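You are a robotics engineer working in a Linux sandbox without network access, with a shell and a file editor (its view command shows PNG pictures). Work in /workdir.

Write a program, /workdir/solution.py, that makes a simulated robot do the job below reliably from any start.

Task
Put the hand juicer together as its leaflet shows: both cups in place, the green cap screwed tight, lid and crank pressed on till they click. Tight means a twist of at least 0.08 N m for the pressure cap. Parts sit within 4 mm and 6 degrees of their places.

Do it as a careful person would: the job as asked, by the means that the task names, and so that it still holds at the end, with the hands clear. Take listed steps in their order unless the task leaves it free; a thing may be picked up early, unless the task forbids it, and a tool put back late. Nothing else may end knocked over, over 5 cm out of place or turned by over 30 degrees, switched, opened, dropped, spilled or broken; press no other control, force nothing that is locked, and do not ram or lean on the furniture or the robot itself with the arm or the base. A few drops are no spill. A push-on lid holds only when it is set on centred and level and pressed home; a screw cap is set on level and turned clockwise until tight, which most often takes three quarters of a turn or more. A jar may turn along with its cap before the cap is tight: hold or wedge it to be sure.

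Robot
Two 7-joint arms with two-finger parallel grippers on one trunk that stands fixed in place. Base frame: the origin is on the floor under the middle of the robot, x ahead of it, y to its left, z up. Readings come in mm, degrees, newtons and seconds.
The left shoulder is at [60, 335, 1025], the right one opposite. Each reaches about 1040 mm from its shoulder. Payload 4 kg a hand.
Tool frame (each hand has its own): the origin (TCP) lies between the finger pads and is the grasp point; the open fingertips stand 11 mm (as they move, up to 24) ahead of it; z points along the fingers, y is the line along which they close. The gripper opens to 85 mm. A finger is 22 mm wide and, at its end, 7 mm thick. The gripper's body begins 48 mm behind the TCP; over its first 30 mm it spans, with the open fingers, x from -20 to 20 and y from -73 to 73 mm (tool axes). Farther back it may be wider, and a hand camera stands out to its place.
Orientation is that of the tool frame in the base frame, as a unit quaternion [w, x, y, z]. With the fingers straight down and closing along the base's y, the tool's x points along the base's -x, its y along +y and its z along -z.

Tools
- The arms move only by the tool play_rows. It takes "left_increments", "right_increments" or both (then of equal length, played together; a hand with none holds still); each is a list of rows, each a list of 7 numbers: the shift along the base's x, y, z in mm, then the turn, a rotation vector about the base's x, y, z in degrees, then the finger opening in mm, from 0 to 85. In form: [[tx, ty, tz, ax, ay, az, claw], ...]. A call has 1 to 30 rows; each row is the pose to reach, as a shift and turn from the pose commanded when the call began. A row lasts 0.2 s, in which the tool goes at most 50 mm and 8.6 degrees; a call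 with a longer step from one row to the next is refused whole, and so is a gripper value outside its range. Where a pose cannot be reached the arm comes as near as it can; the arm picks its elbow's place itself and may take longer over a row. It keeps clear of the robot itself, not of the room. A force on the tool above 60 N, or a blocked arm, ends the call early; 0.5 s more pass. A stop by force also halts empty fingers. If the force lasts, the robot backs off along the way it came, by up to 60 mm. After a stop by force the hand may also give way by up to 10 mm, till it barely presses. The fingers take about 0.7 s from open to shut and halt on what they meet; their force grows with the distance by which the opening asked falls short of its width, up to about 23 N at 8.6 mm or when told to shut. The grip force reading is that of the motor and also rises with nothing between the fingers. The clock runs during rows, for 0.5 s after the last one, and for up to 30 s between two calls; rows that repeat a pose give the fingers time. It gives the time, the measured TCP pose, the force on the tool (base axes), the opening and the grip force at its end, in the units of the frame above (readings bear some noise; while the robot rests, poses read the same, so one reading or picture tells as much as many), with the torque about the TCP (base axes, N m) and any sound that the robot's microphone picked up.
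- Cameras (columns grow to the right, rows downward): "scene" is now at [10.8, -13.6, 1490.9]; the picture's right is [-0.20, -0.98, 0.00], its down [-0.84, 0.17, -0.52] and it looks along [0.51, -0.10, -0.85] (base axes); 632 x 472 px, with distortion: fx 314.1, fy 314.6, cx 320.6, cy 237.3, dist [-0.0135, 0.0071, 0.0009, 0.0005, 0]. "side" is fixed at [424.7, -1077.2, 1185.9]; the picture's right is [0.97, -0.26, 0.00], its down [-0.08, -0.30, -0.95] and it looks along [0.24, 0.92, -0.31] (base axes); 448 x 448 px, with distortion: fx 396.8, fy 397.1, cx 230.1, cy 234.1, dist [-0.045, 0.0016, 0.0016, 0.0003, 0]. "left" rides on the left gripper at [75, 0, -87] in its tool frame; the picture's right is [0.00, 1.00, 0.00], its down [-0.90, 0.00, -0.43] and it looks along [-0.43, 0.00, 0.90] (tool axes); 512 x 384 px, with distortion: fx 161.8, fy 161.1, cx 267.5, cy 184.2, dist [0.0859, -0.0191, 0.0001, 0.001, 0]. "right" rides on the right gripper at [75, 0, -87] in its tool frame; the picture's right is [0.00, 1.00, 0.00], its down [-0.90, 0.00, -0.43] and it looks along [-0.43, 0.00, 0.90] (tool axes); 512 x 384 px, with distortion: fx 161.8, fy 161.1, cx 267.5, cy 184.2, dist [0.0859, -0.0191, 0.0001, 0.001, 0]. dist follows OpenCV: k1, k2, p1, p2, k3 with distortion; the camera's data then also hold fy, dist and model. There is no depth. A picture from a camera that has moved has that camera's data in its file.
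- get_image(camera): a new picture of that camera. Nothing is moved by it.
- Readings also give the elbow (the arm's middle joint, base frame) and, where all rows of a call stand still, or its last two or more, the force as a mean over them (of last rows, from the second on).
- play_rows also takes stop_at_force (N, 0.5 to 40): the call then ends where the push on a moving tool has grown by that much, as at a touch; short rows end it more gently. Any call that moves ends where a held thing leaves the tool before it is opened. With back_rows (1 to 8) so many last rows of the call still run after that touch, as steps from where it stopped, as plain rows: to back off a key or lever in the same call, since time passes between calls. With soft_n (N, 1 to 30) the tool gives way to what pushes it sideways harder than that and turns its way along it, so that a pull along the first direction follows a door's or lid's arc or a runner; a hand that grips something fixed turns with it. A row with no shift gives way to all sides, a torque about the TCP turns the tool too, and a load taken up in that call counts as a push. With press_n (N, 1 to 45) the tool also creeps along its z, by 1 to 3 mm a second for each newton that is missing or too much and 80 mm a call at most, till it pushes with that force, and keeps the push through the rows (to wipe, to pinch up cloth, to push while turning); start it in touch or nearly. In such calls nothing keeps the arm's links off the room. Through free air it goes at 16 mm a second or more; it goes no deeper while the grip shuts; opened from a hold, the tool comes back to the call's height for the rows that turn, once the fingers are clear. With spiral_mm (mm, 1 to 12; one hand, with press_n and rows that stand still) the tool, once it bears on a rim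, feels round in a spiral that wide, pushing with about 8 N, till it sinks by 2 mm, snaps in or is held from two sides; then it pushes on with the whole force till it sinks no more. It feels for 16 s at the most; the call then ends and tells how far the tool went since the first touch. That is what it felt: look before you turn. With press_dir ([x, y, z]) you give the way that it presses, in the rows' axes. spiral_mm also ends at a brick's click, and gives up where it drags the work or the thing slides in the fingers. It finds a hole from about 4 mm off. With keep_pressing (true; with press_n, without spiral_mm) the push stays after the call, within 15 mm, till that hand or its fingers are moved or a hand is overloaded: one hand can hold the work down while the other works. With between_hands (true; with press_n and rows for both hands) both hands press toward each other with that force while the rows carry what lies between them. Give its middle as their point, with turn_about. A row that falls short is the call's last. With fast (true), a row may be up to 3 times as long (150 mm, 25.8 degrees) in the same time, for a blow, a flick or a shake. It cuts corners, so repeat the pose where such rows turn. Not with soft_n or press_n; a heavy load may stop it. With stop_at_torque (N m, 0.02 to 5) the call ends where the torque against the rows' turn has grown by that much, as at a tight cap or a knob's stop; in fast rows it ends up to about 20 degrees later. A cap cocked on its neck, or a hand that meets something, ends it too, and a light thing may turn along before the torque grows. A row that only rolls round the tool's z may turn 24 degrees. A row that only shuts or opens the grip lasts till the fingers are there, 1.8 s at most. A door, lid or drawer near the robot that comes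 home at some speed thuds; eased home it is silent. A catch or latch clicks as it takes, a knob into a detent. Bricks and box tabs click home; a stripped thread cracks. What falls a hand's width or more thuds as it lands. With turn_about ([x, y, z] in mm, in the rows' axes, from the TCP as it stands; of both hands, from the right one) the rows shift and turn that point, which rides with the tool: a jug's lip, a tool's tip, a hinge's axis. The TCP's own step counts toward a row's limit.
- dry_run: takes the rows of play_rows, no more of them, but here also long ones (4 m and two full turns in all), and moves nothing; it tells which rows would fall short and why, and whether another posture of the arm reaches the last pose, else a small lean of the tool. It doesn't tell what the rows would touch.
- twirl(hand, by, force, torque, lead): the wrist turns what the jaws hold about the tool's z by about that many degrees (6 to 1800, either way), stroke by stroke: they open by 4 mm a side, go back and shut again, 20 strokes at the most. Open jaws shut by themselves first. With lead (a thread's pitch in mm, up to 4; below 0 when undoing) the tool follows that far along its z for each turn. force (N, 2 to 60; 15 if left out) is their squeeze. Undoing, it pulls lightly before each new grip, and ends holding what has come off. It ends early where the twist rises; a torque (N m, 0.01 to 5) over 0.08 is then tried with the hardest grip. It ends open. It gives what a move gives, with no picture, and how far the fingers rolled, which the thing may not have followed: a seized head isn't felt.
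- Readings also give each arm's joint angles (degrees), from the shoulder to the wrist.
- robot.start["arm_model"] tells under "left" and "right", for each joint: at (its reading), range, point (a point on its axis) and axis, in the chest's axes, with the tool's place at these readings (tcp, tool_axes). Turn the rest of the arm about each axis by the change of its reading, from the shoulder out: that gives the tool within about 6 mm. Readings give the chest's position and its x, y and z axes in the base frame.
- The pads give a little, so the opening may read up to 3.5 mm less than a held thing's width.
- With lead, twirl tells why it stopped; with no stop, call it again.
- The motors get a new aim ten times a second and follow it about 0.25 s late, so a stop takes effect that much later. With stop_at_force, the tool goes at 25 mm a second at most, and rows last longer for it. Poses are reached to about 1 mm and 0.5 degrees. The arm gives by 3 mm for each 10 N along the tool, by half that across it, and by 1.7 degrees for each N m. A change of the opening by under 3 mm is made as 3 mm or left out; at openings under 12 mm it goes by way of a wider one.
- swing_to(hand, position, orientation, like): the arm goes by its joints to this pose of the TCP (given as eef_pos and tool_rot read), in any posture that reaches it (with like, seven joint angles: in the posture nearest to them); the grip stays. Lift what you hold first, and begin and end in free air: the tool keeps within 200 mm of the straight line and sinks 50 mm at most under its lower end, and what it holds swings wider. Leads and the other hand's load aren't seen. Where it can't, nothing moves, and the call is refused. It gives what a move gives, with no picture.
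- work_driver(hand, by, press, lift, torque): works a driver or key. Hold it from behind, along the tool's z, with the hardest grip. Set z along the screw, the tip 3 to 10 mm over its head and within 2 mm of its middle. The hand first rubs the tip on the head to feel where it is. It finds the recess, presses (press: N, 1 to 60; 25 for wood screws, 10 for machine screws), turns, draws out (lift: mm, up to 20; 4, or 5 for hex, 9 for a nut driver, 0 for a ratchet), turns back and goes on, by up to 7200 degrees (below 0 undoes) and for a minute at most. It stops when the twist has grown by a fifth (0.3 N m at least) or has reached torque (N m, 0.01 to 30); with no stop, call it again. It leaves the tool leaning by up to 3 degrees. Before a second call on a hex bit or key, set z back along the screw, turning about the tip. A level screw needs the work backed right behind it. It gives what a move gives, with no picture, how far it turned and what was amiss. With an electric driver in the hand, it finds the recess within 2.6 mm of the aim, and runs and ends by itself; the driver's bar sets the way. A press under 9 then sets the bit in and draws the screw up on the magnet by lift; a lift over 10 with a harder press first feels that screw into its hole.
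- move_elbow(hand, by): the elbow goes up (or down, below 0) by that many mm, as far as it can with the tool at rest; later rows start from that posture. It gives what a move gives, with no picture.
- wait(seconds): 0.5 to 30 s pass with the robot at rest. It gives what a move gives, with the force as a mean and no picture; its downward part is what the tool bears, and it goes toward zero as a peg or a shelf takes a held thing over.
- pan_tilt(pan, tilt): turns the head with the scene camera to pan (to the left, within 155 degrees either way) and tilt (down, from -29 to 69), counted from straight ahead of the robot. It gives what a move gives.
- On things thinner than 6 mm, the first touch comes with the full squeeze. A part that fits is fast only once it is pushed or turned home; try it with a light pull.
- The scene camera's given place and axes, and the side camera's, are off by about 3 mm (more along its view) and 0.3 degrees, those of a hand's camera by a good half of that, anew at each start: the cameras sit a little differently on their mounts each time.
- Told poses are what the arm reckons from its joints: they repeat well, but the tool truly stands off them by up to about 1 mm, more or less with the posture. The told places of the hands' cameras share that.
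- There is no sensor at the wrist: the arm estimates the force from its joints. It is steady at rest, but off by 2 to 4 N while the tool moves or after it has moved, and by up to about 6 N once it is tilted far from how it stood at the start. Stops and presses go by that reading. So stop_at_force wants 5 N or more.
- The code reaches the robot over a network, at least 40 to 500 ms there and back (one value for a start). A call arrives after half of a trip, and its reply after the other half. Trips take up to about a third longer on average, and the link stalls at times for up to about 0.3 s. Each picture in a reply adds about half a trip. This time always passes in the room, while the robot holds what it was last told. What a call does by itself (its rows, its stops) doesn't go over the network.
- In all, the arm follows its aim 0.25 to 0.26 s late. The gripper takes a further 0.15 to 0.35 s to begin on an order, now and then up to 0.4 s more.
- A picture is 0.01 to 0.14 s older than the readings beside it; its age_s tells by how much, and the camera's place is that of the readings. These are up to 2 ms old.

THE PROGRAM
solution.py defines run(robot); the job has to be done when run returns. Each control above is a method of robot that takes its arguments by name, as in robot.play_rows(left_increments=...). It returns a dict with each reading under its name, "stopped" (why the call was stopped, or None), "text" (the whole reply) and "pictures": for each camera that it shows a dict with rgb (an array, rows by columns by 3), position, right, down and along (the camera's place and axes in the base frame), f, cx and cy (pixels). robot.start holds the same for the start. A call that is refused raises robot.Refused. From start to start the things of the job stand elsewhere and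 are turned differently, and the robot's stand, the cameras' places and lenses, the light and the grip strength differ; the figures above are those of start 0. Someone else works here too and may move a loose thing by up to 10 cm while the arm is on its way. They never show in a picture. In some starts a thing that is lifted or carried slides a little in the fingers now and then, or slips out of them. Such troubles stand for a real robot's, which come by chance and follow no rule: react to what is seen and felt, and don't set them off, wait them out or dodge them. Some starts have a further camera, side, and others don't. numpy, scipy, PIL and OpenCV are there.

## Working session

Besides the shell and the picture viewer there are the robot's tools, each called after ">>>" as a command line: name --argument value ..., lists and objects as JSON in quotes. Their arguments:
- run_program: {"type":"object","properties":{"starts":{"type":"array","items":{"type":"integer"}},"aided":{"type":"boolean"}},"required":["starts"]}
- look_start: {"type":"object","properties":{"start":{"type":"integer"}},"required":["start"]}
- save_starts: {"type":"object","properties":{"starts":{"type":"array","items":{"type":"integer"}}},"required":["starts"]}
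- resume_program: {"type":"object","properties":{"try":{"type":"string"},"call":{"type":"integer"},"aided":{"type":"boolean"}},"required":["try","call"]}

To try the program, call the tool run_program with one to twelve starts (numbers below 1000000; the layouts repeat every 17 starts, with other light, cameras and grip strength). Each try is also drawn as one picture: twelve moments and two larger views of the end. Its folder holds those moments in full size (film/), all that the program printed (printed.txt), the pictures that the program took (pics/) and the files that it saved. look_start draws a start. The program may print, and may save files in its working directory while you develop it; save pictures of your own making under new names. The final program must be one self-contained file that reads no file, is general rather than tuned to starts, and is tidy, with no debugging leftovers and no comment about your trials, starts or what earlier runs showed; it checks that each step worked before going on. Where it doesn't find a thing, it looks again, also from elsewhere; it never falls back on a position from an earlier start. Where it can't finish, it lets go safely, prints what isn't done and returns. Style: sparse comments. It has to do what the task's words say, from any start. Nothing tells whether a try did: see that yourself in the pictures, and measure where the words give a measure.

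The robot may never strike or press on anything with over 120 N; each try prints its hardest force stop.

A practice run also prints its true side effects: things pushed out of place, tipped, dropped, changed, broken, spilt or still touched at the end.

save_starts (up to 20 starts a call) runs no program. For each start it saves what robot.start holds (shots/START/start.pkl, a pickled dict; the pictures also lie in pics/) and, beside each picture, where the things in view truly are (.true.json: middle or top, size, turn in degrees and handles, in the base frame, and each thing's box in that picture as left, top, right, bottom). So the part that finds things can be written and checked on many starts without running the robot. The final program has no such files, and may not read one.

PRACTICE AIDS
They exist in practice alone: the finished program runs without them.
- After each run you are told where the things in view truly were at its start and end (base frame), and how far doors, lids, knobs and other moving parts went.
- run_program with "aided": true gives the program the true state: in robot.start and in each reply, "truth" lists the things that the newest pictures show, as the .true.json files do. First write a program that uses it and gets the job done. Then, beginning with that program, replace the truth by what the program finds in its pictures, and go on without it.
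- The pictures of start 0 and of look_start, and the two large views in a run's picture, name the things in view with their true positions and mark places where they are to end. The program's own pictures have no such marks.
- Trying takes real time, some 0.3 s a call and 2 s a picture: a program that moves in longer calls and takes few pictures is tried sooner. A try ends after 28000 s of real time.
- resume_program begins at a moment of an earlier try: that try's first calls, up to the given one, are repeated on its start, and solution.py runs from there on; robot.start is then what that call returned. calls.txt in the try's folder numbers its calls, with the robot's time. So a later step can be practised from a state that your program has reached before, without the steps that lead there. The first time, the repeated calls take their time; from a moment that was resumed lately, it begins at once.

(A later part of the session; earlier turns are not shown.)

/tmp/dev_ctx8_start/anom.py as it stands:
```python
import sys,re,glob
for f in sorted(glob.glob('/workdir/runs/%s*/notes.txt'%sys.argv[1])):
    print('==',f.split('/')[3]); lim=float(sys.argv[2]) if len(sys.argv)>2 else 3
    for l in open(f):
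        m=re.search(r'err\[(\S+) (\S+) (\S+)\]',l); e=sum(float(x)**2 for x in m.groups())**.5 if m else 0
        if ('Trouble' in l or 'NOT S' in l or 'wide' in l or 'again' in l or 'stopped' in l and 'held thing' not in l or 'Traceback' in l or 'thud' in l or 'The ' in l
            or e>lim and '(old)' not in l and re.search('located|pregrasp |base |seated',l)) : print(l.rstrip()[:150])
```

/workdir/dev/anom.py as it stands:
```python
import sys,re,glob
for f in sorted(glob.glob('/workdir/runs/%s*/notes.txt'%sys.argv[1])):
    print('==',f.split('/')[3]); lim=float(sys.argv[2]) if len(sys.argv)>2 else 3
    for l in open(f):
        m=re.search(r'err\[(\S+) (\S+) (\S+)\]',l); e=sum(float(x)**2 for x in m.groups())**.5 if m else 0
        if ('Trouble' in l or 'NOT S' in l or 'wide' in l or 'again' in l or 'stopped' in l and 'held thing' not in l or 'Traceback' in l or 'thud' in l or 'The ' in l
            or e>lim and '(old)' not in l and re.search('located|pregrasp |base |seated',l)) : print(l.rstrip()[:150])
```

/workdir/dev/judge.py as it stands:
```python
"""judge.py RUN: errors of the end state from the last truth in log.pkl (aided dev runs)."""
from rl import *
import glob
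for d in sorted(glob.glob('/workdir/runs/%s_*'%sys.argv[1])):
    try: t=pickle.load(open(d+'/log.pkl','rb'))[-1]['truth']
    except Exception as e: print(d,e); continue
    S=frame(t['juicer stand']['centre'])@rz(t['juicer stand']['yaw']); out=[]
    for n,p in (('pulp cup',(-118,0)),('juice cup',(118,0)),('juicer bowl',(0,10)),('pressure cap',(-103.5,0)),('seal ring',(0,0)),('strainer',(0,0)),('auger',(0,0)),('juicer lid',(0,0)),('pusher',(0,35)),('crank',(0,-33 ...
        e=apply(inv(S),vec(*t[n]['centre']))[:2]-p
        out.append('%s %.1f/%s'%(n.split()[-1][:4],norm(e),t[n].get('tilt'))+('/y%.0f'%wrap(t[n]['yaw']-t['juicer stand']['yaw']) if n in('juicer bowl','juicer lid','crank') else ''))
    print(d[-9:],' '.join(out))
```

```bash
cd /workdir; ls runs | tail -30; wc -l dev/[a-g]_*.py dev/z_dev.py
```

```text
043_start226
043_start227
043_start228
043_start229
043_start231
043_start233
044_start234
044_start235
044_start236
044_start237
044_start238
044_start239
044_start240
044_start241
044_start242
044_start246
044_start247
044_start249
045_start250
045_start251
045_start252
045_start253
045_start254
045_start255
045_start256
045_start257
045_start258
045_start259
045_start260
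045_start261
   266 dev/a_geom.py
    55 dev/b_hand.py
    66 dev/b_parts.py
   267 dev/c_vision.py
   215 dev/d_arm.py
   298 dev/e_find.py
   319 dev/f_plan.py
   616 dev/g_job.py
    69 dev/z_dev.py
  2171 total
```

```bash
cd /workdir/dev; python3 anom.py 045; python3 judge.py 045; ls ../runs/045_start258; cat ../runs/045_start258/printed.txt | tail -30
```

```text
== 045_start250
482 774s pregrasp again crank: score=0.32 by=2.85 err[-0.1 -0.8 -1.0] tilt 105:103
== 045_start251
111 Trouble with the bowl: it slipped out of the fingers.
124 201s wide bowl: score=0.55 at=[511.3 328.4 752.2]
== 045_start252
137 214s NOT SEATED juice cup: share=0.58 off=[-0.97 2.1 -0.74] tilt=1.37 yaw=-0.00 err[-0.2 0.7 -1.0] tilt 1:0
== 045_start253
67 123s located juice cup: score=0.31 by=0.35 err[-81.9 21.8 0.1] tilt 0:0
87 150s wide juice cup: score=0.60 at=[579.0 -223.6 752.2] err[-1.2 -0.3 0.0] tilt 0:0
== 045_start254
89 160s NOT SEATED juice cup: share=0.45 off=[1.3 -2.1 -0.66] tilt=2.21 yaw=0.00 err[-1.0 -0.7 -1.0] tilt 2:0
   [479] heard: thud
479 Trouble with the crank: it slipped out of the fingers.
492 805s wide crank: score=0.50 at=[683.1 494.5 764.1]
509 Trouble with the crank: it slipped out of the fingers.
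522 844s wide crank: score=0.56 at=[651.7 492.9 751.8]
== 045_start255
56 111s seated pulp cup: share=0.60 off=[0.35 -1.6 -0.44] tilt=2.70 yaw=-0.00 err[-3.4 -0.0 0.0] tilt 0:0
304 Trouble with the strainer: it slipped out of the fingers.
317 518s wide strainer: score=0.40 at=[799.3 -374.9 757.4]
332 Trouble with the strainer: it slipped out of the fingers.
345 585s wide strainer: score=0.40 at=[807.4 -388.7 762.3]
416 727s pregrasp again auger: score=0.36 by=3.35 err[0.2 0.0 -0.2] tilt 0:0
   [457] heard: thud
457 Trouble with the lid: it slipped out of the fingers.
470 799s wide lid: score=0.57 at=[703.2 -470.2 752.0]
   [487] heard: thud
487 Trouble with the lid: it slipped out of the fingers.
501 842s wide lid: score=0.51 at=[677.7 -314.1 752.3]
== 045_start256
395 Trouble with the auger: it slipped out of the fingers.
410 675s wide auger: score=0.51 at=[549.9 -216.8 768.4]
422 700s pregrasp again auger: score=0.37 by=4.42 err[-0.1 0.1 -0.3] tilt 80:81
426 Trouble with the auger: it slipped out of the fingers.
439 720s wide auger: score=0.52 at=[555.9 -216.5 769.1]
== 045_start257
   [138] stopped: stopped in row 19 (right hand): the arm was blocked (upper arm on something outside); the commanded pose is no
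138 210s no view : why=the right arm was stopped: stopped in row 19 (right hand): the arm was blocked (upper arm on something outside); the commanded 
294 Trouble with the strainer: it slipped out of the fingers.
307 479s wide strainer: score=0.33 at=[699.9 -222.2 777.6]
== 045_start258
78 Trouble with the juice cup: the right arm was stopped: stopped in row 15 (right hand): the held thing left the tool; the commanded pose is now the 
81 Trouble with the juice cup: it slipped out of the fingers.
98 188s wide juice cup: score=0.40 at=[519.2 -377.1 777.9]
453 810s pregrasp again auger: score=0.32 by=1.07 err[-0.0 0.2 -0.0] tilt 0:0
461 Trouble with the auger: it slipped out of the fingers.
475 844s wide auger: score=0.23 at=[738.4 43.6 760.1]
482 882s located auger: score=0.18 by=0.00 err[276.4 4.7 -174.8] tilt 81:52
495 901s wide auger: score=0.29 at=[741.8 377.0 744.5] err[276.4 4.7 -174.8] tilt 81:52
503 946s located auger: score=0.14 by=0.00 err[285.9 435.3 -136.0] tilt 23:52
532 996s wide auger: score=0.19 at=[836.3 -461.7 760.2] err[285.9 435.3 -136.0] tilt 23:52
538 1031s located auger: score=0.19 by=0.00 err[370.9 -500.3 -175.7] tilt 82:52
565 1073s wide auger: score=0.21 at=[781.1 -453.1 750.7] err[370.9 -500.3 -175.7] tilt 82:52
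571 1110s located auger: score=0.15 by=0.00 err[312.1 -491.4 -186.9] tilt 83:52
571 Trouble with the auger: it is not to be found.
577 1120s located auger: score=0.21 by=268.67 err[232.0 -235.0 -181.3] tilt 90:52
583 1130s located auger: score=0.16 by=0.00 err[232.0 -235.0 -181.3] tilt 90:52
595 1148s wide auger: score=0.24 at=[870.7 -583.6 754.8] err[232.0 -235.0 -181.3] tilt 90:52
601 1184s located auger: score=0.11 by=0.00 err[426.4 -483.4 -180.7] tilt 82:52
628 1225s wide auger: score=0.19 at=[782.8 -453.4 753.8] err[426.4 -483.4 -180.7] tilt 82:52
634 1263s located auger: score=0.12 by=0.00 err[310.5 -490.8 -182.5] tilt 82:52
661 1306s wide auger: score=0.20 at=[781.4 -453.3 751.6] err[310.5 -490.8 -182.5] tilt 82:52
667 1343s located auger: score=0.11 by=0.00 err[311.5 -491.2 -184.2] tilt 82:52
667 Trouble with the auger: it is not to be found.
673 1351s located auger: score=0.16 by=0.00 err[311.5 -491.2 -184.2] tilt 82:52
685 1370s wide auger: score=0.13 at=[781.7 -518.9 755.7] err[311.5 -491.2 -184.2] tilt 82:52
691 1407s located auger: score=0.15 by=0.00 err[323.6 -420.6 -167.7] tilt 72:52
718 1451s wide auger: score=0.20 at=[781.9 -452.8 753.1] err[323.6 -420.6 -167.7] tilt 72:52
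724 1486s located auger: score=0.17 by=0.00 err[311.9 -491.0 -185.0] tilt 84:52
751 1528s wide auger: score=0.19 at=[780.8 -453.7 749.9] err[311.9 -491.0 -185.0] tilt 84:52
757 1567s located auger: score=0.12 by=0.00 err[310.8 -491.2 -183.5] tilt 80:52
757 Trouble with the auger: it is not to be found.
== 045_start259
334 636s NOT SEATED strainer: share=0.65 off=[-3.3 1.1 0.46] tilt=0.25 yaw=0.00 err[-0.4 -0.3 0.4] tilt 0:0
== 045_start260
== 045_start261
131 249s located cap: score=0.28 by=0.56 err[-90.4 -5.0 -0.0] tilt 0:0
150 274s wide cap: score=0.60 at=[620.9 287.3 751.8] err[-0.6 -0.1 -0.3] tilt 0:0
161 291s pregrasp again cap: score=0.58 by=3.89 err[0.3 1.2 -0.2] tilt 0:0
277 Trouble with the seal: the right arm cannot get there.
_start250 cup 0.0/0 cup 1.0/0 bowl 1.0/0/y1 cap 1.1/0 ring 1.4/0 stra 0.0/0 auge 1.0/0 lid 1.0/0/y1 push 1.4/0 cran 1.0/0/y-1
_start251 cup 0.1/0 cup 1.1/0 bowl 0.3/0/y0 cap 0.8/0 ring 1.0/0 stra 0.0/0 auge 1.0/0 lid 1.0/0/y0 push 1.2/0 cran 0.2/0/y-2
_start252 cup 1.4/0 cup 1.2/0 bowl 1.1/0/y0 cap 1.7/0 ring 1.0/0 stra 2.0/0 auge 1.0/0 lid 1.0/0/y-1 push 1.3/0 cran 1.1/0/y1
_start253 cup 0.9/0 cup 1.4/0 bowl 1.3/0/y0 cap 1.0/0 ring 1.0/0 stra 1.4/0 auge 1.0/0 lid 1.0/0/y1 push 1.1/0 cran 1.1/0/y0
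_start254 cup 0.1/0 cup 1.1/0 bowl 1.5/0/y0 cap 0.5/0 ring 1.0/0 stra 1.0/0 auge 1.4/0 lid 1.4/0/y1 push 0.6/0 cran 1.2/0/y-2
_start255 cup 2.9/0 cup 1.0/0 bowl 2.2/0/y-1 cap 3.3/0 ring 2.0/0 stra 2.0/0 auge 2.0/0 lid 2.0/0/y-2 push 1.9/0 cran 2.4/0/y0
_start256 cup 1.3/0 cup 1.3/0 bowl 0.7/0/y0 cap 1.1/0 ring 1.4/0 stra 1.0/0 auge 0.0/0 lid 0.0/0/y-1 push 0.6/0 cran 0.3/0/y1
_start257 cup 1.4/0 cup 0.9/0 bowl 0.2/0/y0 cap 1.0/0 ring 1.0/0 stra 1.4/0 auge 1.4/0 lid 0.0/0/y-1 push 0.4/0 cran 1.1/0/y0
_start258 cup 1.4/0 cup 1.4/0 bowl 2.0/0/y-1 cap 4.0/0 ring 3.0/0 stra 6.4/8 auge 42.0/52 lid 423.9/12/y-42 push 185.6/0 cran 133.7/86/y26
_start259 cup 1.4/0 cup 2.2/0 bowl 0.2/0/y0 cap 0.6/0 ring 1.0/0 stra 1.0/0 auge 1.0/0 lid 0.0/0/y1 push 1.2/0 cran 1.1/0/y1
_start260 cup 1.4/0 cup 1.0/0 bowl 1.4/0/y1 cap 2.1/0 ring 1.0/0 stra 1.4/0 auge 1.4/0 lid 1.4/0/y0 push 1.0/0 cran 1.4/0/y0
_start261 cup 0.1/0 cup 0.9/0 bowl 1.7/0/y0 cap 1.6/0 ring 1.0/0 stra 1.4/0 auge 1.0/0 lid 1.0/0/y1 push 2.9/0 cran 0.2/0/y1
calls.txt
ck_auger.pkl
ck_bowl.pkl
ck_cap.pkl
ck_juice_cup.pkl
ck_pulp_cup.pkl
ck_seal.pkl
ck_strainer.pkl
film
film.png
log.pkl
notes.txt
pics
printed.txt
solution.py
trace.pkl
done 6; [78] juice cup: the right arm was stopped: stopped in row 15 (right hand): the h [81] juice cup: it slipped out of the fingers. [461] auger: it slipped out of the fingers. [571] auger: it is not to be found. [667] auger: it is not to be found. [757] auger: it is not to be found.
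```

```bash
cd /workdir/dev; cat g_job.py
```

```text
# ---------------------------------------------------------------- the job

# For each part, in the leaflet's order: what guides it, its pose on that, from how high it is led in,
# how far above its seat it is let go, and how far off it may end.
Seat = namedtuple("Seat", "base pose entry short slack")
SEATS = {
    "pulp cup": Seat("stand", shift(-CUP_X, 0, DECK), 6, -1, 2.2),
    "juice cup": Seat("stand", shift(CUP_X, 0, DECK), 6, -1, 2.2),
    "bowl": Seat("stand", shift(z=DRUM), 20, -1, 2.2),
    "cap": Seat("bowl", shift(STUD_X, 0, 29), 8, 0, 3.5),
    "seal": Seat("bowl", shift(z=5), 75, 33, 4.5),
    "strainer": Seat("bowl", shift(z=14), 66, -1, 3.5),
    "auger": Seat("bowl", shift(z=18), 62, -1, 3.5),
    "lid": Seat("auger", shift(z=51), 91, -1, 3.5),
    "pusher": Seat("lid", shift(0, CHUTE_Y, 26.3), 28, -1, 3.5),
    "crank": Seat("auger", shift(z=125), 17, -0.5, 3.5),
}
# For the parts that click: the height of the face to press, the opening to press with, the headings of the fingers.
PRESSES = {"lid": (26.3, 30, (75, 90, 105, 255, 270, 285)), "crank": (21, 0, range(0, 360, 30))}
SLANTS = (0, -8, 8, -16, 16, -24, 24)
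CAP_TURNED = shift(STUD_X, 0, 27)
# Where the cap is too far off for an upright hand, a leaning one makes shorter strokes.
STROKES = [(0, (45, 0, -45), 0)] + [(200 / (first - last) + abs(lean) / 4, (first, (first + last) / 2, last), lean)
                                    for first, last in ((45, -5), (5, -45), (45, 15), (-15, -45)) for lean in SLANTS[1:]]
# For the parts that can swing in their seats: the pivot, the angle that is put up with,
# and the handle that swings them back with its pose, hold and azimuth.
Swing = namedtuple("Swing", "pivot slack handle pose hold azimuth")
SWINGS = {
    "bowl": Swing(vec(0, PIN_Y, 0), 0.9, "cap", CAP_TURNED, 0, 33),
    "lid": Swing(vec(0, 0, 0), 2.2, "lid", np.eye(4), 0, 90),
    "crank": Swing(vec(0, 0, 0), 2.2, "crank", np.eye(4), 1, 90),
}
MISSES = [(0, 0)] * 2 + [apply(rz(a), (r, 0, 0))[:2] for r, first in ((1.3, 0), (2.4, 45)) for a in first + vec(90, 270, 0, 180)]


class Load:
    """A part in a hand; pose is its pose in the tool's frame."""

    def __init__(self, name, plan, pose):
        self.name, self.plan, self.arm, self.pose = name, plan, plan.arm, pose
        self.width, self.origin = plan.arm.read("opening"), plan.arm.pose @ pose

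    @property
    def held(self):
        return self.arm.read("opening") > max(0.5 * self.width, self.width - 12)


class Job:
    def __init__(self, robot):
        self.rig, self.world = Rig(robot), World()
        self.mounts = {camera: np.eye(4) for camera in HANDS + ("scene",)}
        self.offsets = {camera: [] for camera in HANDS}
        self.done, self.failed, self.load, self.lost_at = [], [], None, None
        self.strokes, self.detours = [], 0

    def planner(self, name=None):
        return Planner(self.rig, self.world, name)

    # Moving

    def glide(self, poses):
        """Moves both hands at once, high above everything."""
        if self.rig.play({arm: paced(arm.pose, arm.sweep(arm.pose, T)) + [T] for arm, T in poses.items()}):
            raise Trouble("the arms were stopped: " + self.rig.now["stopped"])

    def route(self, arm, T, opening):
        if self.load and self.load.arm is arm:
            return self.planner(self.load.name).route(arm, T, arm.read("opening"), self.load.pose)
        return self.planner().route(arm, T, opening)

    def travel(self, arm, T, opening=85.0):
        if not -15 < arm.swivel < 45:
            self.rig.call("move_elbow", hand=arm.side, by=200)
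        up, across, down = self.route(arm, T, opening)
        if T is not arm.home and not self.rig.reaches(arm, up + across + down):
            note("out of reach", arm.side, joints=arm.read("joint angles"), to=T[:3, 3], z=T[:3, 2])
            self.park(arm)
            up, across, down = self.route(arm, T, opening)
            if not self.rig.reaches(arm, up + across + down):
                raise Trouble("the %s arm cannot get there" % arm.side)
        if arm.grip != opening and not (self.load and self.load.arm is arm):
            self.check(arm, self.rig.go(arm, up))
            arm.grip, up = opening, []
        self.check(arm, self.rig.go(arm, up + across))
        if T is not arm.home and arm.read("elbow")[2] < LOWEST_ELBOW:
            self.rig.call("move_elbow", hand=arm.side, by=200)
            if arm.read("elbow")[2] < LOWEST_ELBOW:
                raise Trouble("the %s elbow hangs too low" % arm.side)
        if apart(arm.pose, T)[0] > 3:
            self.check(arm, self.rig.go(arm, down, 28))
        if np.any(vec(*apart(arm.pose, T)) > (8, 4)):
            raise Trouble("the %s arm did not get there" % arm.side)

    def check(self, arm, stopped=None):
        if self.load and self.load.arm is arm:
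            self.world.poses[self.load.name] = arm.pose @ self.load.pose
            if not self.load.held:
                raise Trouble("it slipped out of the fingers")
        if stopped:
            raise Trouble("the %s arm was stopped: %s" % (arm.side, stopped))

    def park(self, arm):
        if apart(arm.pose, arm.home)[0] > 20:
            try:
                self.travel(arm, arm.home)
            except Trouble:
                self.travel(arm.other, arm.other.home)
                self.travel(arm, arm.home)
        self.rig.untwist(arm)

    def ease(self, arm, T, step=5.0, enough=2.0):
        """Moves straight to T till it is held up by something; returns the way left."""
        left = np.inf
        while True:
            stopped = self.rig.go(arm, [T], step, 2.0, stop_at_force=7)
            self.check(arm)
            before, left = left, apart(arm.pose, T)[0]
            if not stopped or left < enough or left > before - 1.5:
                return left

    # Looking

    def picture(self, arm=None):
        camera = arm.side if arm else "scene"
        picture = self.rig.call("get_image", camera=camera)["pictures"][camera]
        if arm:
            # The told places of a hand and of its camera differ by a small steady amount.
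            self.offsets[camera].append(picture["position"] - apply(arm.pose, LENS))
            picture["position"] = picture["position"] - np.clip(np.median(self.offsets[camera], 0), -1.5, 1.5)
        strangers = [(a.pose, a.read("opening")) for a in self.rig.arms if a is not arm]
        view = View(picture, self.mounts[camera], arm and arm.pose, arm and arm.read("opening"), strangers)
        return view.balance(self.world.poses["board"]) if "board" in self.world.poses else view

    def overview(self):
        """Pictures of the whole board from the head and from both hands."""
        def eyes_at(x, y, side):
            T = pointing((0, 0, 0), 180, -12)
            return {arm: frame(vec(x, y + arm.sign * side, height) - apply(T, LENS)) @ T for arm in self.rig.arms}

        height = 1035 + 65 * ("strainer" in self.done)
        self.glide(eyes_at(480, 0, 470))
        for pan, tilt in ((0, 50), (-12, 58), (12, 58), (0, 42)):
            self.rig.call("pan_tilt", pan=pan, tilt=tilt)
            views = [self.picture()]
            if "stand" in self.world.poses or self.world.find_stand(views[0]):
                break
        else:
            raise Trouble("the stand is not to be seen")
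        x, y = self.world.poses["stand"][:2, 3]
        for dx, side in ((-170, 370), (-170, 130), (-20, 130), (-20, 370), (130, 370), (130, 130)):
            self.glide(eyes_at(x + dx, y, side))
            views += [self.picture(arm) for arm in self.rig.arms]
        self.glide({arm: arm.home for arm in self.rig.arms})
        for arm in self.rig.arms:
            self.park(arm)
        return views

    def survey(self):
        world, views = self.world, self.overview()
        world.find_surroundings(views)
        for name in LOOKS:
            score, T = world.hunt(name, views)
            if score > LIKELY:
                world.poses[name] = T
            note("surveyed", name, score=score)

    def peer(self, arms, *sight):
        """Takes one of the arms to a viewpoint; returns which, if any."""
        for arm, T in itertools.islice(self.planner().viewpoints(arms, *sight), 0, 12, 3):
            try:
                self.travel(arm, T)
                return arm
            except Trouble:
                note("no view", "", why=str(__import__("sys").exc_info()[1]))
                continue
        return None

    def views_of(self, target, size, count=2, slopes=(20, 40), shun=()):
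        """Pictures of a place from different sides, if possible not from the points to shun."""
        arms, views = self.rig.arms, []
        self.park(min(arms, key=lambda arm: arm.sign * target[1]))
        for _ in range(count):
            arm = self.peer(arms, target, size, 150 + size, slopes, [*shun, *(v.eye for v in views)])
            if arm:
                self.park(arm.other)
                views.append(self.picture(arm))
                arms = [arm]
        if not views:
            raise Trouble("no hand can look there")
        return views

    def look_widely(self, name, everywhere):
        world = self.world
        place = world.middle(name) if name in world.poses else self.lost_at
        if everywhere or place is None:
            for arm in self.rig.arms:
                self.park(arm)
            views = self.overview()
        else:
            views = self.views_of(place, 110, 4, (15, 35))
        spots = [] if place is None else place + np.mgrid[-80:81:40, -80:81:40, 0:1].reshape(3, -1).T
        score, T = world.hunt(name, views, sorted(spots, key=lambda p: norm(p - place)))
        note("wide", name, score=score, at=None if T is None else T[:3, 3])
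        if score > LIKELY / 2:
            world.poses[name] = T

    def locate(self, name):
        """Finds the part exactly, looking ever more widely; returns the close pictures of it."""
        world, views = self.world, []
        for stage in range(4):
            if stage or name not in world.poses:
                self.look_widely(name, stage > 1)
            for _ in range(2 * (name in world.poses)):
                aim = world.middle(name)
                views = self.views_of(aim, SHAPES[name].radius, shun=[v.eye for v in views])
                score, T = world.find_again(name, views)
                if score > LIKELY:
                    world.poses[name] = T
                note("located", name, score=score, by=norm(world.middle(name) - aim))
                if score > (LIKELY if stage else SURE) and norm(world.middle(name) - aim) < 30:
                    world.follow([n for n in LOOKS if n in world.poses and n != name and n not in self.done
                                  and norm(world.middle(n) - aim) < 250], views)
                    return self.see_cap_end(views) if name == "cap" else views
                if score < LIKELY:
                    break
        raise Lost("it is not to be found")

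    def see_cap_end(self, views):
        """Only its hole tells the cap's ends apart, so the pictures have to show one of them."""
        while not self.world.orient_cap(views) and len(views) < 5:
            middle, axis = self.world.middle("cap"), self.world.poses["cap"][:3, 2]
            flanks = [middle + UP + side * np.cross(axis, UP) for side in (-1, 1)]
            views = views + self.views_of(middle, 20, 1, (45, 60), flanks + [v.eye for v in views[2:]])
        return views

    def in_hand(self, views, depths=()):
        """Measures how the part sits in the fingers, where it may have slid or swung.

        depths are further shifts to try along the first line of sight.
        """
        load, tool = self.load, self.load.arm.pose
        shape, others, pivot = SQUEEZED.get(load.name, SHAPES[load.name]), self.world.others(load.name), load.plan.grasp.point
        freedom = 2, 1, 2, 1.5, 3, 1.5 + 1.5 * shape.keyed

        def fitted(P):
            return fit(shape, P, views, freedom, others, (4, 3, 2, 1.5, 1.2), tool[:3, :3], pivot)

        sight = unit(apply(tool @ load.pose, pivot) - views[0].eye)
        slides = 0 * UP, -6 * UP, 5 * tool[:3, 0], -5 * tool[:3, 0], *(depth * sight for depth in depths)
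        tries = [(norm(slide) + abs(swing), fitted(nudged(tool @ load.pose, np.r_[slide, tool[:3, 1] * swing], pivot)))
                 for slide in slides for swing in (0, -10, 10)]
        P = fitted(max(tries, key=lambda t: support(shape, t[1], views, others)[0] - 0.003 * t[0])[1])
        note("in hand", load.name, support=support(shape, P, views, others),
             moved=np.r_[apply(inv(tool) @ P, pivot) - apply(load.pose, pivot), turn_of((inv(tool) @ P @ inv(load.pose))[:3, :3])])
        self.world.poses[load.name], load.pose = P, inv(tool) @ P

    def seat_of(self, name, like=None):
        """The part's pose when it is in place; a round part keeps the heading that it has in the pose like."""
        seat = self.world.poses[SEATS[name].base] @ SEATS[name].pose
        return seat if like is None or SHAPES[name].keyed else seat @ rz(heading((inv(seat) @ like)[:3, 0]))

    def swung(self, name, degrees):
        return nudged(self.seat_of(name), np.r_[0, 0, 0, 0, 0, degrees], SWINGS[name].pivot)

    def carry(self, name, T):
        """Gives a thing a new pose, and with it the parts that are in place on it."""
        poses = self.world.poses
        for rider in self.done:
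            if SEATS[rider].base == name:
                self.carry(rider, T @ inv(poses[name]) @ poses[rider])
        poses[name] = T

    def keep_track(self, views):
        """Makes sure that the stand is still where it was."""
        world, stand = self.world, SHAPES["stand"]
        share, length = support(stand, world.poses["stand"], views, world.others("stand"))
        note("track", "stand", share=share, length=length)
        if length > 400 and share < 0.2:
            T = world.refitted("stand", views, 106, 12)
            if support(stand, T, views, world.others("stand"))[0] > max(0.25, 1.8 * share):
                self.carry("stand", T)
                raise Trouble("the stand has moved")

    def anchored(self, name, views):
        base, _, entry, _, _ = SEATS[name]
        self.keep_track(views)
        return self.world.anchored(base, self.seat_of(name)[:3, 3] + UP * entry, views)

    def seated(self, name, views):
        """Measures how the part sits in its place; returns whether it does."""
        world, shape = self.world, SHAPES[name]
        if norm(world.poses[name][:3, 3] - self.seat_of(name)[:3, 3]) > 15:
            return False
        views = self.anchored(name, views)
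        seat, others = self.seat_of(name), world.others(name)
        starts = [self.swung(name, a) for a in (0, -3, 3, -6, 6)] if name in SWINGS else [seat]
        fits = [fit(shape, P, views, (3, 3, 2, 2, 2, 3 * shape.keyed), others) for P in starts + [world.poses[name]]]
        share, T = max(((support(shape, P, views, others)[0], P) for P in fits), key=lambda t: t[0])
< truncated lines 301-308 >
...f[:3, 3], tilt=tilt_of(off), yaw=yaw)
        return good

    # Handling

    def choose(self, name):
        """A plan that takes the part to its seat, or else one step nearer to a pose from which that can be done."""
        planner, (_, _, entry, short, _) = self.planner(name), SEATS[name]
        heights, turns = (short, short + 9, short + 18) if short > 0 else (0,), (0,) if SHAPES[name].keyed else range(0, 360, 15)
        goals = [self.seat_of(name) @ shift(z=z) @ rz(a) for z in heights for a in turns]
        prices = np.repeat(np.arange(len(heights)), len(turns))
        rise = entry - short + 14
        direct, other = planner.plan(goals, prices, rise, seating_price, self.failed), None
        if not direct or direct.cost > 9:
            other = planner.regrasp(self.failed, planner.seating_costs(goals, rise))
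        if other and (not direct or other.cost + 6 + 4 * self.detours < direct.cost):
            self.detours += 1
            return other, False
        if not direct:
            raise Trouble("there is no way to take it")
        return direct, True

    def pick(self, name, plan, views):
        arm, grasp, world, shape = plan.arm, plan.grasp, self.world, SHAPES[name]
        self.park(arm.other)
        self.failed.append((arm, world.poses[name] @ grasp.tool))
        self.travel(arm, backed(self.planner(name).at_part(world.poses[name], grasp), 45), plan.opening)
        view = self.picture(arm)
        P = fit(shape, world.poses[name], views + [view], (1.5, 1.5, 0.3, 0.3, 0.3, 1.5 * shape.keyed), world.others(name), (2, 1.5, 1.2))
        score = world.score(name, P, [view])
        note("pregrasp", name, score=score)
        if score < SURE:
            better, elsewhere = world.find_again(name, [view])
            note("pregrasp again", name, score=better, by=apart(elsewhere, P)[0])
            here, there = (apply(Q, shape.middle) - view.eye for Q in (P, elsewhere))
            if score < LIKELY / 2 or better > 1.3 * score and norm(np.cross(there, unit(here))) > 7:
                world.poses[name] = elsewhere if better > LIKELY else P
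                raise Trouble("it is no longer where it was")
        world.poses[name], T = P, self.planner(name).at_part(P, grasp)
        self.check(arm, self.rig.go(arm, [backed(T, 40)]))
        if self.ease(arm, T) > 2:
            self.rig.go(arm, [backed(T, 45)], 12)
            raise Trouble("the hand met something on its way")
        width = self.rig.set_grip(arm, 0)
        note("gripped", name, width=width, expected=grasp.hold.width)
        if not -6 < width - grasp.hold.width < 6 or width < 2:
            self.rig.set_grip(arm, plan.opening)
            self.rig.go(arm, [backed(T, 45)], 12)
            raise Trouble("the fingers missed it")
        self.failed.pop()
        self.load = Load(name, plan, inv(T) @ P)
        self.check(arm, self.rig.go(arm, [arm.raised(T, T[2, 3] + 25)], 8))
        self.in_hand([self.picture(arm)])

    def bring(self, T):
        """Carries the held part to the tool pose T, first of all away from the table's edge."""
        load, arm = self.load, self.load.arm
        inland = self.planner(load.name).inland(arm, load.pose, T)
        if apart(arm.pose, inland)[0] > 1:
            note("inland", load.name, by=inland[:3, 3] - arm.pose[:3, 3], brink=self.world.brink(apply(inland @ load.pose, SHAPES[load.name].middle)))
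            self.check(arm, self.rig.go(arm, [inland]))
        self.travel(arm, T)

    def let_go(self):
        arm, self.load = self.load.arm, None
        self.rig.set_grip(arm, arm.read("opening") + 11)
        self.check(arm, self.rig.go(arm, [backed(arm.pose, 45)], 12))

    def set_down(self, goal):
        load, arm = self.load, self.load.arm
        self.failed.append((arm, goal @ load.plan.grasp.tool))
        self.bring(shift(z=25) @ goal @ inv(load.pose))
        self.failed.pop()
        self.in_hand([self.picture(arm)])
        T = goal @ inv(load.pose)
        T = shift(z=max(-0.5, 1 - self.planner(load.name).hand_over_floor(T, load.width))) @ T
        self.check(arm, self.rig.go(arm, [shift(z=12) @ T], 10))
        self.ease(arm, T, 2, 4)
        note("set down", load.name, left=apart(arm.pose, T)[0])
        self.world.upset.add(load.name)
        self.let_go()

    def lower(self, T):
        """Leads the held part down its guide to the tool pose T; returns the way left."""
        arm, (_, _, entry, short, _) = self.load.arm, SEATS[self.load.name]
        if short > 0:
            short = (self.load.plan.goal - self.seat_of(self.load.name))[2, 3]
        self.check(arm, self.rig.go(arm, [shift(z=entry + 4) @ T], 5))
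        left = self.ease(arm, shift(z=max(entry - 12, short)) @ T, 1.2, 3)
        if entry - 12 > short and left < 3:
            return self.ease(arm, shift(z=short) @ T, 3, 3)
        return arm.pose[2, 3] - T[2, 3] - short

    def insert(self):
        """Seats the held part while the other hand watches; returns pictures of the result."""
        load, arm, name = self.load, self.load.arm, self.load.name
        entry = SEATS[name].entry

        def aim():
            return self.seat_of(name, load.plan.goal) @ inv(load.pose)

        self.bring(shift(z=entry + 14) @ aim())
        below = np.vstack([apply(shift(z=-d) @ arm.pose, hand_cloud()) for d in (entry / 2, entry + 14)])
        watchers = (self.peer([arm.other], self.world.poses[name][:3, 3], 45, distance, (55, 70), [apply(arm.pose, LENS)], below)
                    for distance in (230, 310))
        eyes = [arm, *itertools.islice(filter(None, watchers), 1)]
        for attempt, miss in enumerate(MISSES):
            depths = (-12, -6, 6, 12) if attempt and len(eyes) > 1 else ()
            self.in_hand(self.anchored(name, [self.picture(eye) for eye in eyes]), depths)
            note("base", SEATS[name].base, eyes=len(eyes))
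            T = shift(*miss) @ aim()
            left = self.lower(T)
            note("lowered", name, left=left, force=arm.read("ft_force"))
            if left < 4.5:
                self.let_go()
                self.world.poses[name] = self.seat_of(name)
                views = [self.picture(eye) for eye in eyes]
                self.park(arm.other)
                return views
            peek(self, eyes[-1])
            self.check(arm, self.rig.go(arm, [shift(z=entry + 14) @ T], 8))
        raise Trouble("it does not go in")

    def recover(self):
        """After a trouble: sets down what is still held, or notes where it fell."""
        load, world = self.load, self.world
        if load and load.held:
            tilts = sorted(LOOKS[load.name].tilts, key=lambda t: abs(abs(t) - tilt_of(world.poses[load.name])))[:2]
            places = (self.planner(load.name).place_for(load, tilt, self.failed) for tilt in tilts)
            self.park(load.arm.other)
            self.set_down(next((P for P in places if P is not None), load.origin))
        elif load:
            self.load, self.lost_at = None, world.rested(load.name, world.poses.pop(load.name))[:3, 3] + 20 * UP
            world.upset.add(load.name)

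    # Fastening

    def hand_round(self, name, P, hold, ways):
        """Brings open fingers round a part at P in the best of these ways: a price, azimuths to turn through and a lean.

        Returns the arm and its poses at those azimuths.
        """
        choices = [(price, [P @ grasp_by(name, hold, a + flip, lean, 0).tool for a in azimuths])
                   for price, azimuths, lean in ways for flip in (0, 180)]
        opening = HOLDS[name][hold].width + 15
        arm, poses = self.planner(name).handiest(choices, opening, 45)
        self.park(arm.other)
        self.travel(arm, backed(poses[0], 45), opening)
        if self.ease(arm, poses[0]) > 2:
            raise Trouble("the hand met something on its way")
        return arm, poses

    def screw(self):
        """Turns the cap clockwise, stroke by stroke, till it keeps resisting with well over the twist asked."""
        P = self.world.poses["bowl"] @ CAP_TURNED
        arm, poses = self.hand_round("cap", P, 0, STROKES)
        stroke = apart(poses[0], poses[-1])[1]
        while sum(self.strokes[-5:]) < 4 and len(self.strokes) * stroke < 2500:
            self.check(arm, self.rig.go(arm, poses[:1]))
            if not 24 < self.rig.set_grip(arm, 0) < 35:
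                self.rig.set_grip(arm, 44)
                raise Trouble("the fingers missed it")
            stopped = self.rig.twist(arm, stroke, P[:3, 3], stop_at_torque=0.25)
            at_once = bool(stopped) and apart(arm.pose, poses[0])[1] < 0.45 * stroke
            if stopped:
                self.rig.twist(arm, 8, P[:3, 3])
            held = arm.read("moment")[2]
            self.rig.set_grip(arm, 44)
            self.strokes.append(at_once or held - arm.read("moment")[2] > 0.12)
            note("stroke", "cap", n=len(self.strokes), rolled=apart(arm.pose, poses[0])[1], held=held, twist=held - arm.read("moment")[2])
        self.check(arm, self.rig.go(arm, [backed(arm.pose, 45)], 12))
        if sum(self.strokes[-5:]) < 4:
            print("The cap was not felt to get tight.")

    def inspect(self, name):
        return self.seated(name, self.views_of(self.world.middle(name), SHAPES[name].radius * 0.8, 2, (30, 45)))

    def true_up(self, name):
        """Fingers that close on a part's handle where that belongs swing the part back, should it have turned."""
        _, slack, handle, pose, hold, azimuth = SWINGS[name]
        aim = 0.0
        for attempt in range(4):
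            off = inv(self.seat_of(name)) @ self.world.poses[name]
            yaw, aside = heading(off[:3, 0]), norm(off[:2, 3]) * (name == "bowl")
            note("true?", name, yaw=yaw, aside=aside)
            if max(abs(yaw) / slack, aside / 1.8) < (1, 1, 1.3, 2)[attempt]:
                return True
            aim -= 0.7 * yaw * (attempt > 0)
            arm, _ = self.hand_round(handle, self.swung(name, aim) @ pose, hold, [(abs(lean) / 8, (azimuth,), lean) for lean in SLANTS])
            opening = arm.grip
            self.rig.set_grip(arm, 0)
            self.rig.set_grip(arm, opening)
            self.check(arm, self.rig.go(arm, [backed(arm.pose, 45)], 12))
            if not self.inspect(name):
                break
        return False

    def centre(self, name):
        return self.inspect(name) and self.true_up(name)

    def press(self, name):
        """Presses the part home with the fingertips, right on its axis, till it clicks."""
        top, opening, headings = PRESSES[name]
        P = self.world.poses[name]
        tools = [(abs(lean) / 8, touching(apply(P, (0, 0, top)), frame(R=P[:3, :3]) @ rz(a) @ DOWN @ ry(lean), opening))
                 for a in headings for lean in SLANTS]
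        rise = 70 if opening else 30
        arm, (T,) = self.planner().handiest([(price, [shift(z=6) @ T]) for price, T in tools], opening, rise)
        self.park(arm.other)
        self.travel(arm, shift(z=rise) @ T, opening)
        self.ease(arm, T)
        left = self.ease(arm, shift(z=-10) @ T, 1.5, 7)
        for force in (22, 30, 40):
            if left < 9 and (force == 22 or not self.rig.clicks):
                self.rig.play({arm: [arm.pose] * 6}, press_n=force, press_dir=[0, 0, -1])
                note("pressed", name, left=left, force=arm.read("ft_force"), at=arm.pose[:3, 3] - T[:3, 3] + 6 * UP, lean=angle(T[:3, 2], -UP))
        self.rig.go(arm, [shift(z=10) @ arm.pose, shift(z=rise) @ T], 10)
        if not self.rig.clicks:
            raise Trouble("it does not click")

    # The steps

    def put_in_place(self, name):
        """One try at it; returns whether the part is in place."""
        views = self.locate(name)
        if self.seated(name, views):
            return True
        plan, final = self.choose(name)
        note("plan", name, arm=plan.arm.side, kind=plan.grasp.kind, cost=plan.cost, final=final, opening=plan.opening, goal=plan.goal[:3, 3])
        self.pick(name, plan, views)
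        if not final:
            self.set_down(plan.goal)
        return final and self.seated(name, self.insert())

    def install(self, name):
        caught = self.strokes or name in PRESSES and self.rig.clicks
        if not caught and not self.put_in_place(name):
            return False
        if name == "cap":
            self.screw()
        if name in PRESSES:
            if not caught and not self.true_up(name):
                return False
            self.press(name)
        self.done.append(name)
        return True

    def set_aside(self, name):
        views = self.locate(name)
        plan = self.planner(name).regrasp(self.failed)
        if plan:
            note("plan", name, arm=plan.arm.side, kind=plan.grasp.kind, cost=plan.cost, final=False, opening=plan.opening, goal=plan.goal[:3, 3])
            self.pick(name, plan, views)
            self.set_down(plan.goal)
        return True

    def persist(self, step, name, tries):
        self.rig.clicks, self.strokes, self.detours = 0, [], 0
        while tries > 0:
            try:
                self.recover()
                if step(name):
                    return True
                tries -= 1
            except Trouble as trouble:
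                print("Trouble with the %s: %s." % (name, trouble))
                tries -= trouble.tries
        return False

    def make_room(self):
        """Sets aside early any part that will be hard to get at once those before it are in place."""
        seats = {}
        for name, seat in SEATS.items():
            if name in self.world.poses:
                future = copy.copy(self.world)
                future.poses = {**self.world.poses, **seats}
                now, later = (Planner(self.rig, world, name).taking_cost(world.poses[name], grasps(name)) for world in (self.world, future))
                if later > max(6, now + 3):
                    self.persist(self.set_aside, name, 4)
            seats[name] = {**self.world.poses, **seats}[seat.base] @ seat.pose

    def assemble(self):
        self.make_room()
        for name in SEATS:
            if name not in self.done:
                checkpoint(self, name)
                if not self.persist(self.install, name, 12):
                    raise Trouble("the %s could not be put in place" % name)
                if name in ("cap", "crank") and not self.persist(self.centre, "bowl", 3):
                    print("The bowl may be off its middle.")

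    def withdraw(self, _):
        for arm in sorted(self.rig.arms, key=lambda arm: -arm.pose[2, 3]):
            self.park(arm)
        return True

    def finish(self):
        if not self.persist(self.withdraw, "hands", 4):
            print("The hands could not be taken away.")


def run(robot):
    job = Job(robot)
    try:
        job.survey()
        job.assemble()
    except Exception as trouble:
        print("Stopped: %s. Not done: %s." % (trouble, ", ".join(name for name in SEATS if name not in job.done)))
    job.finish()
```

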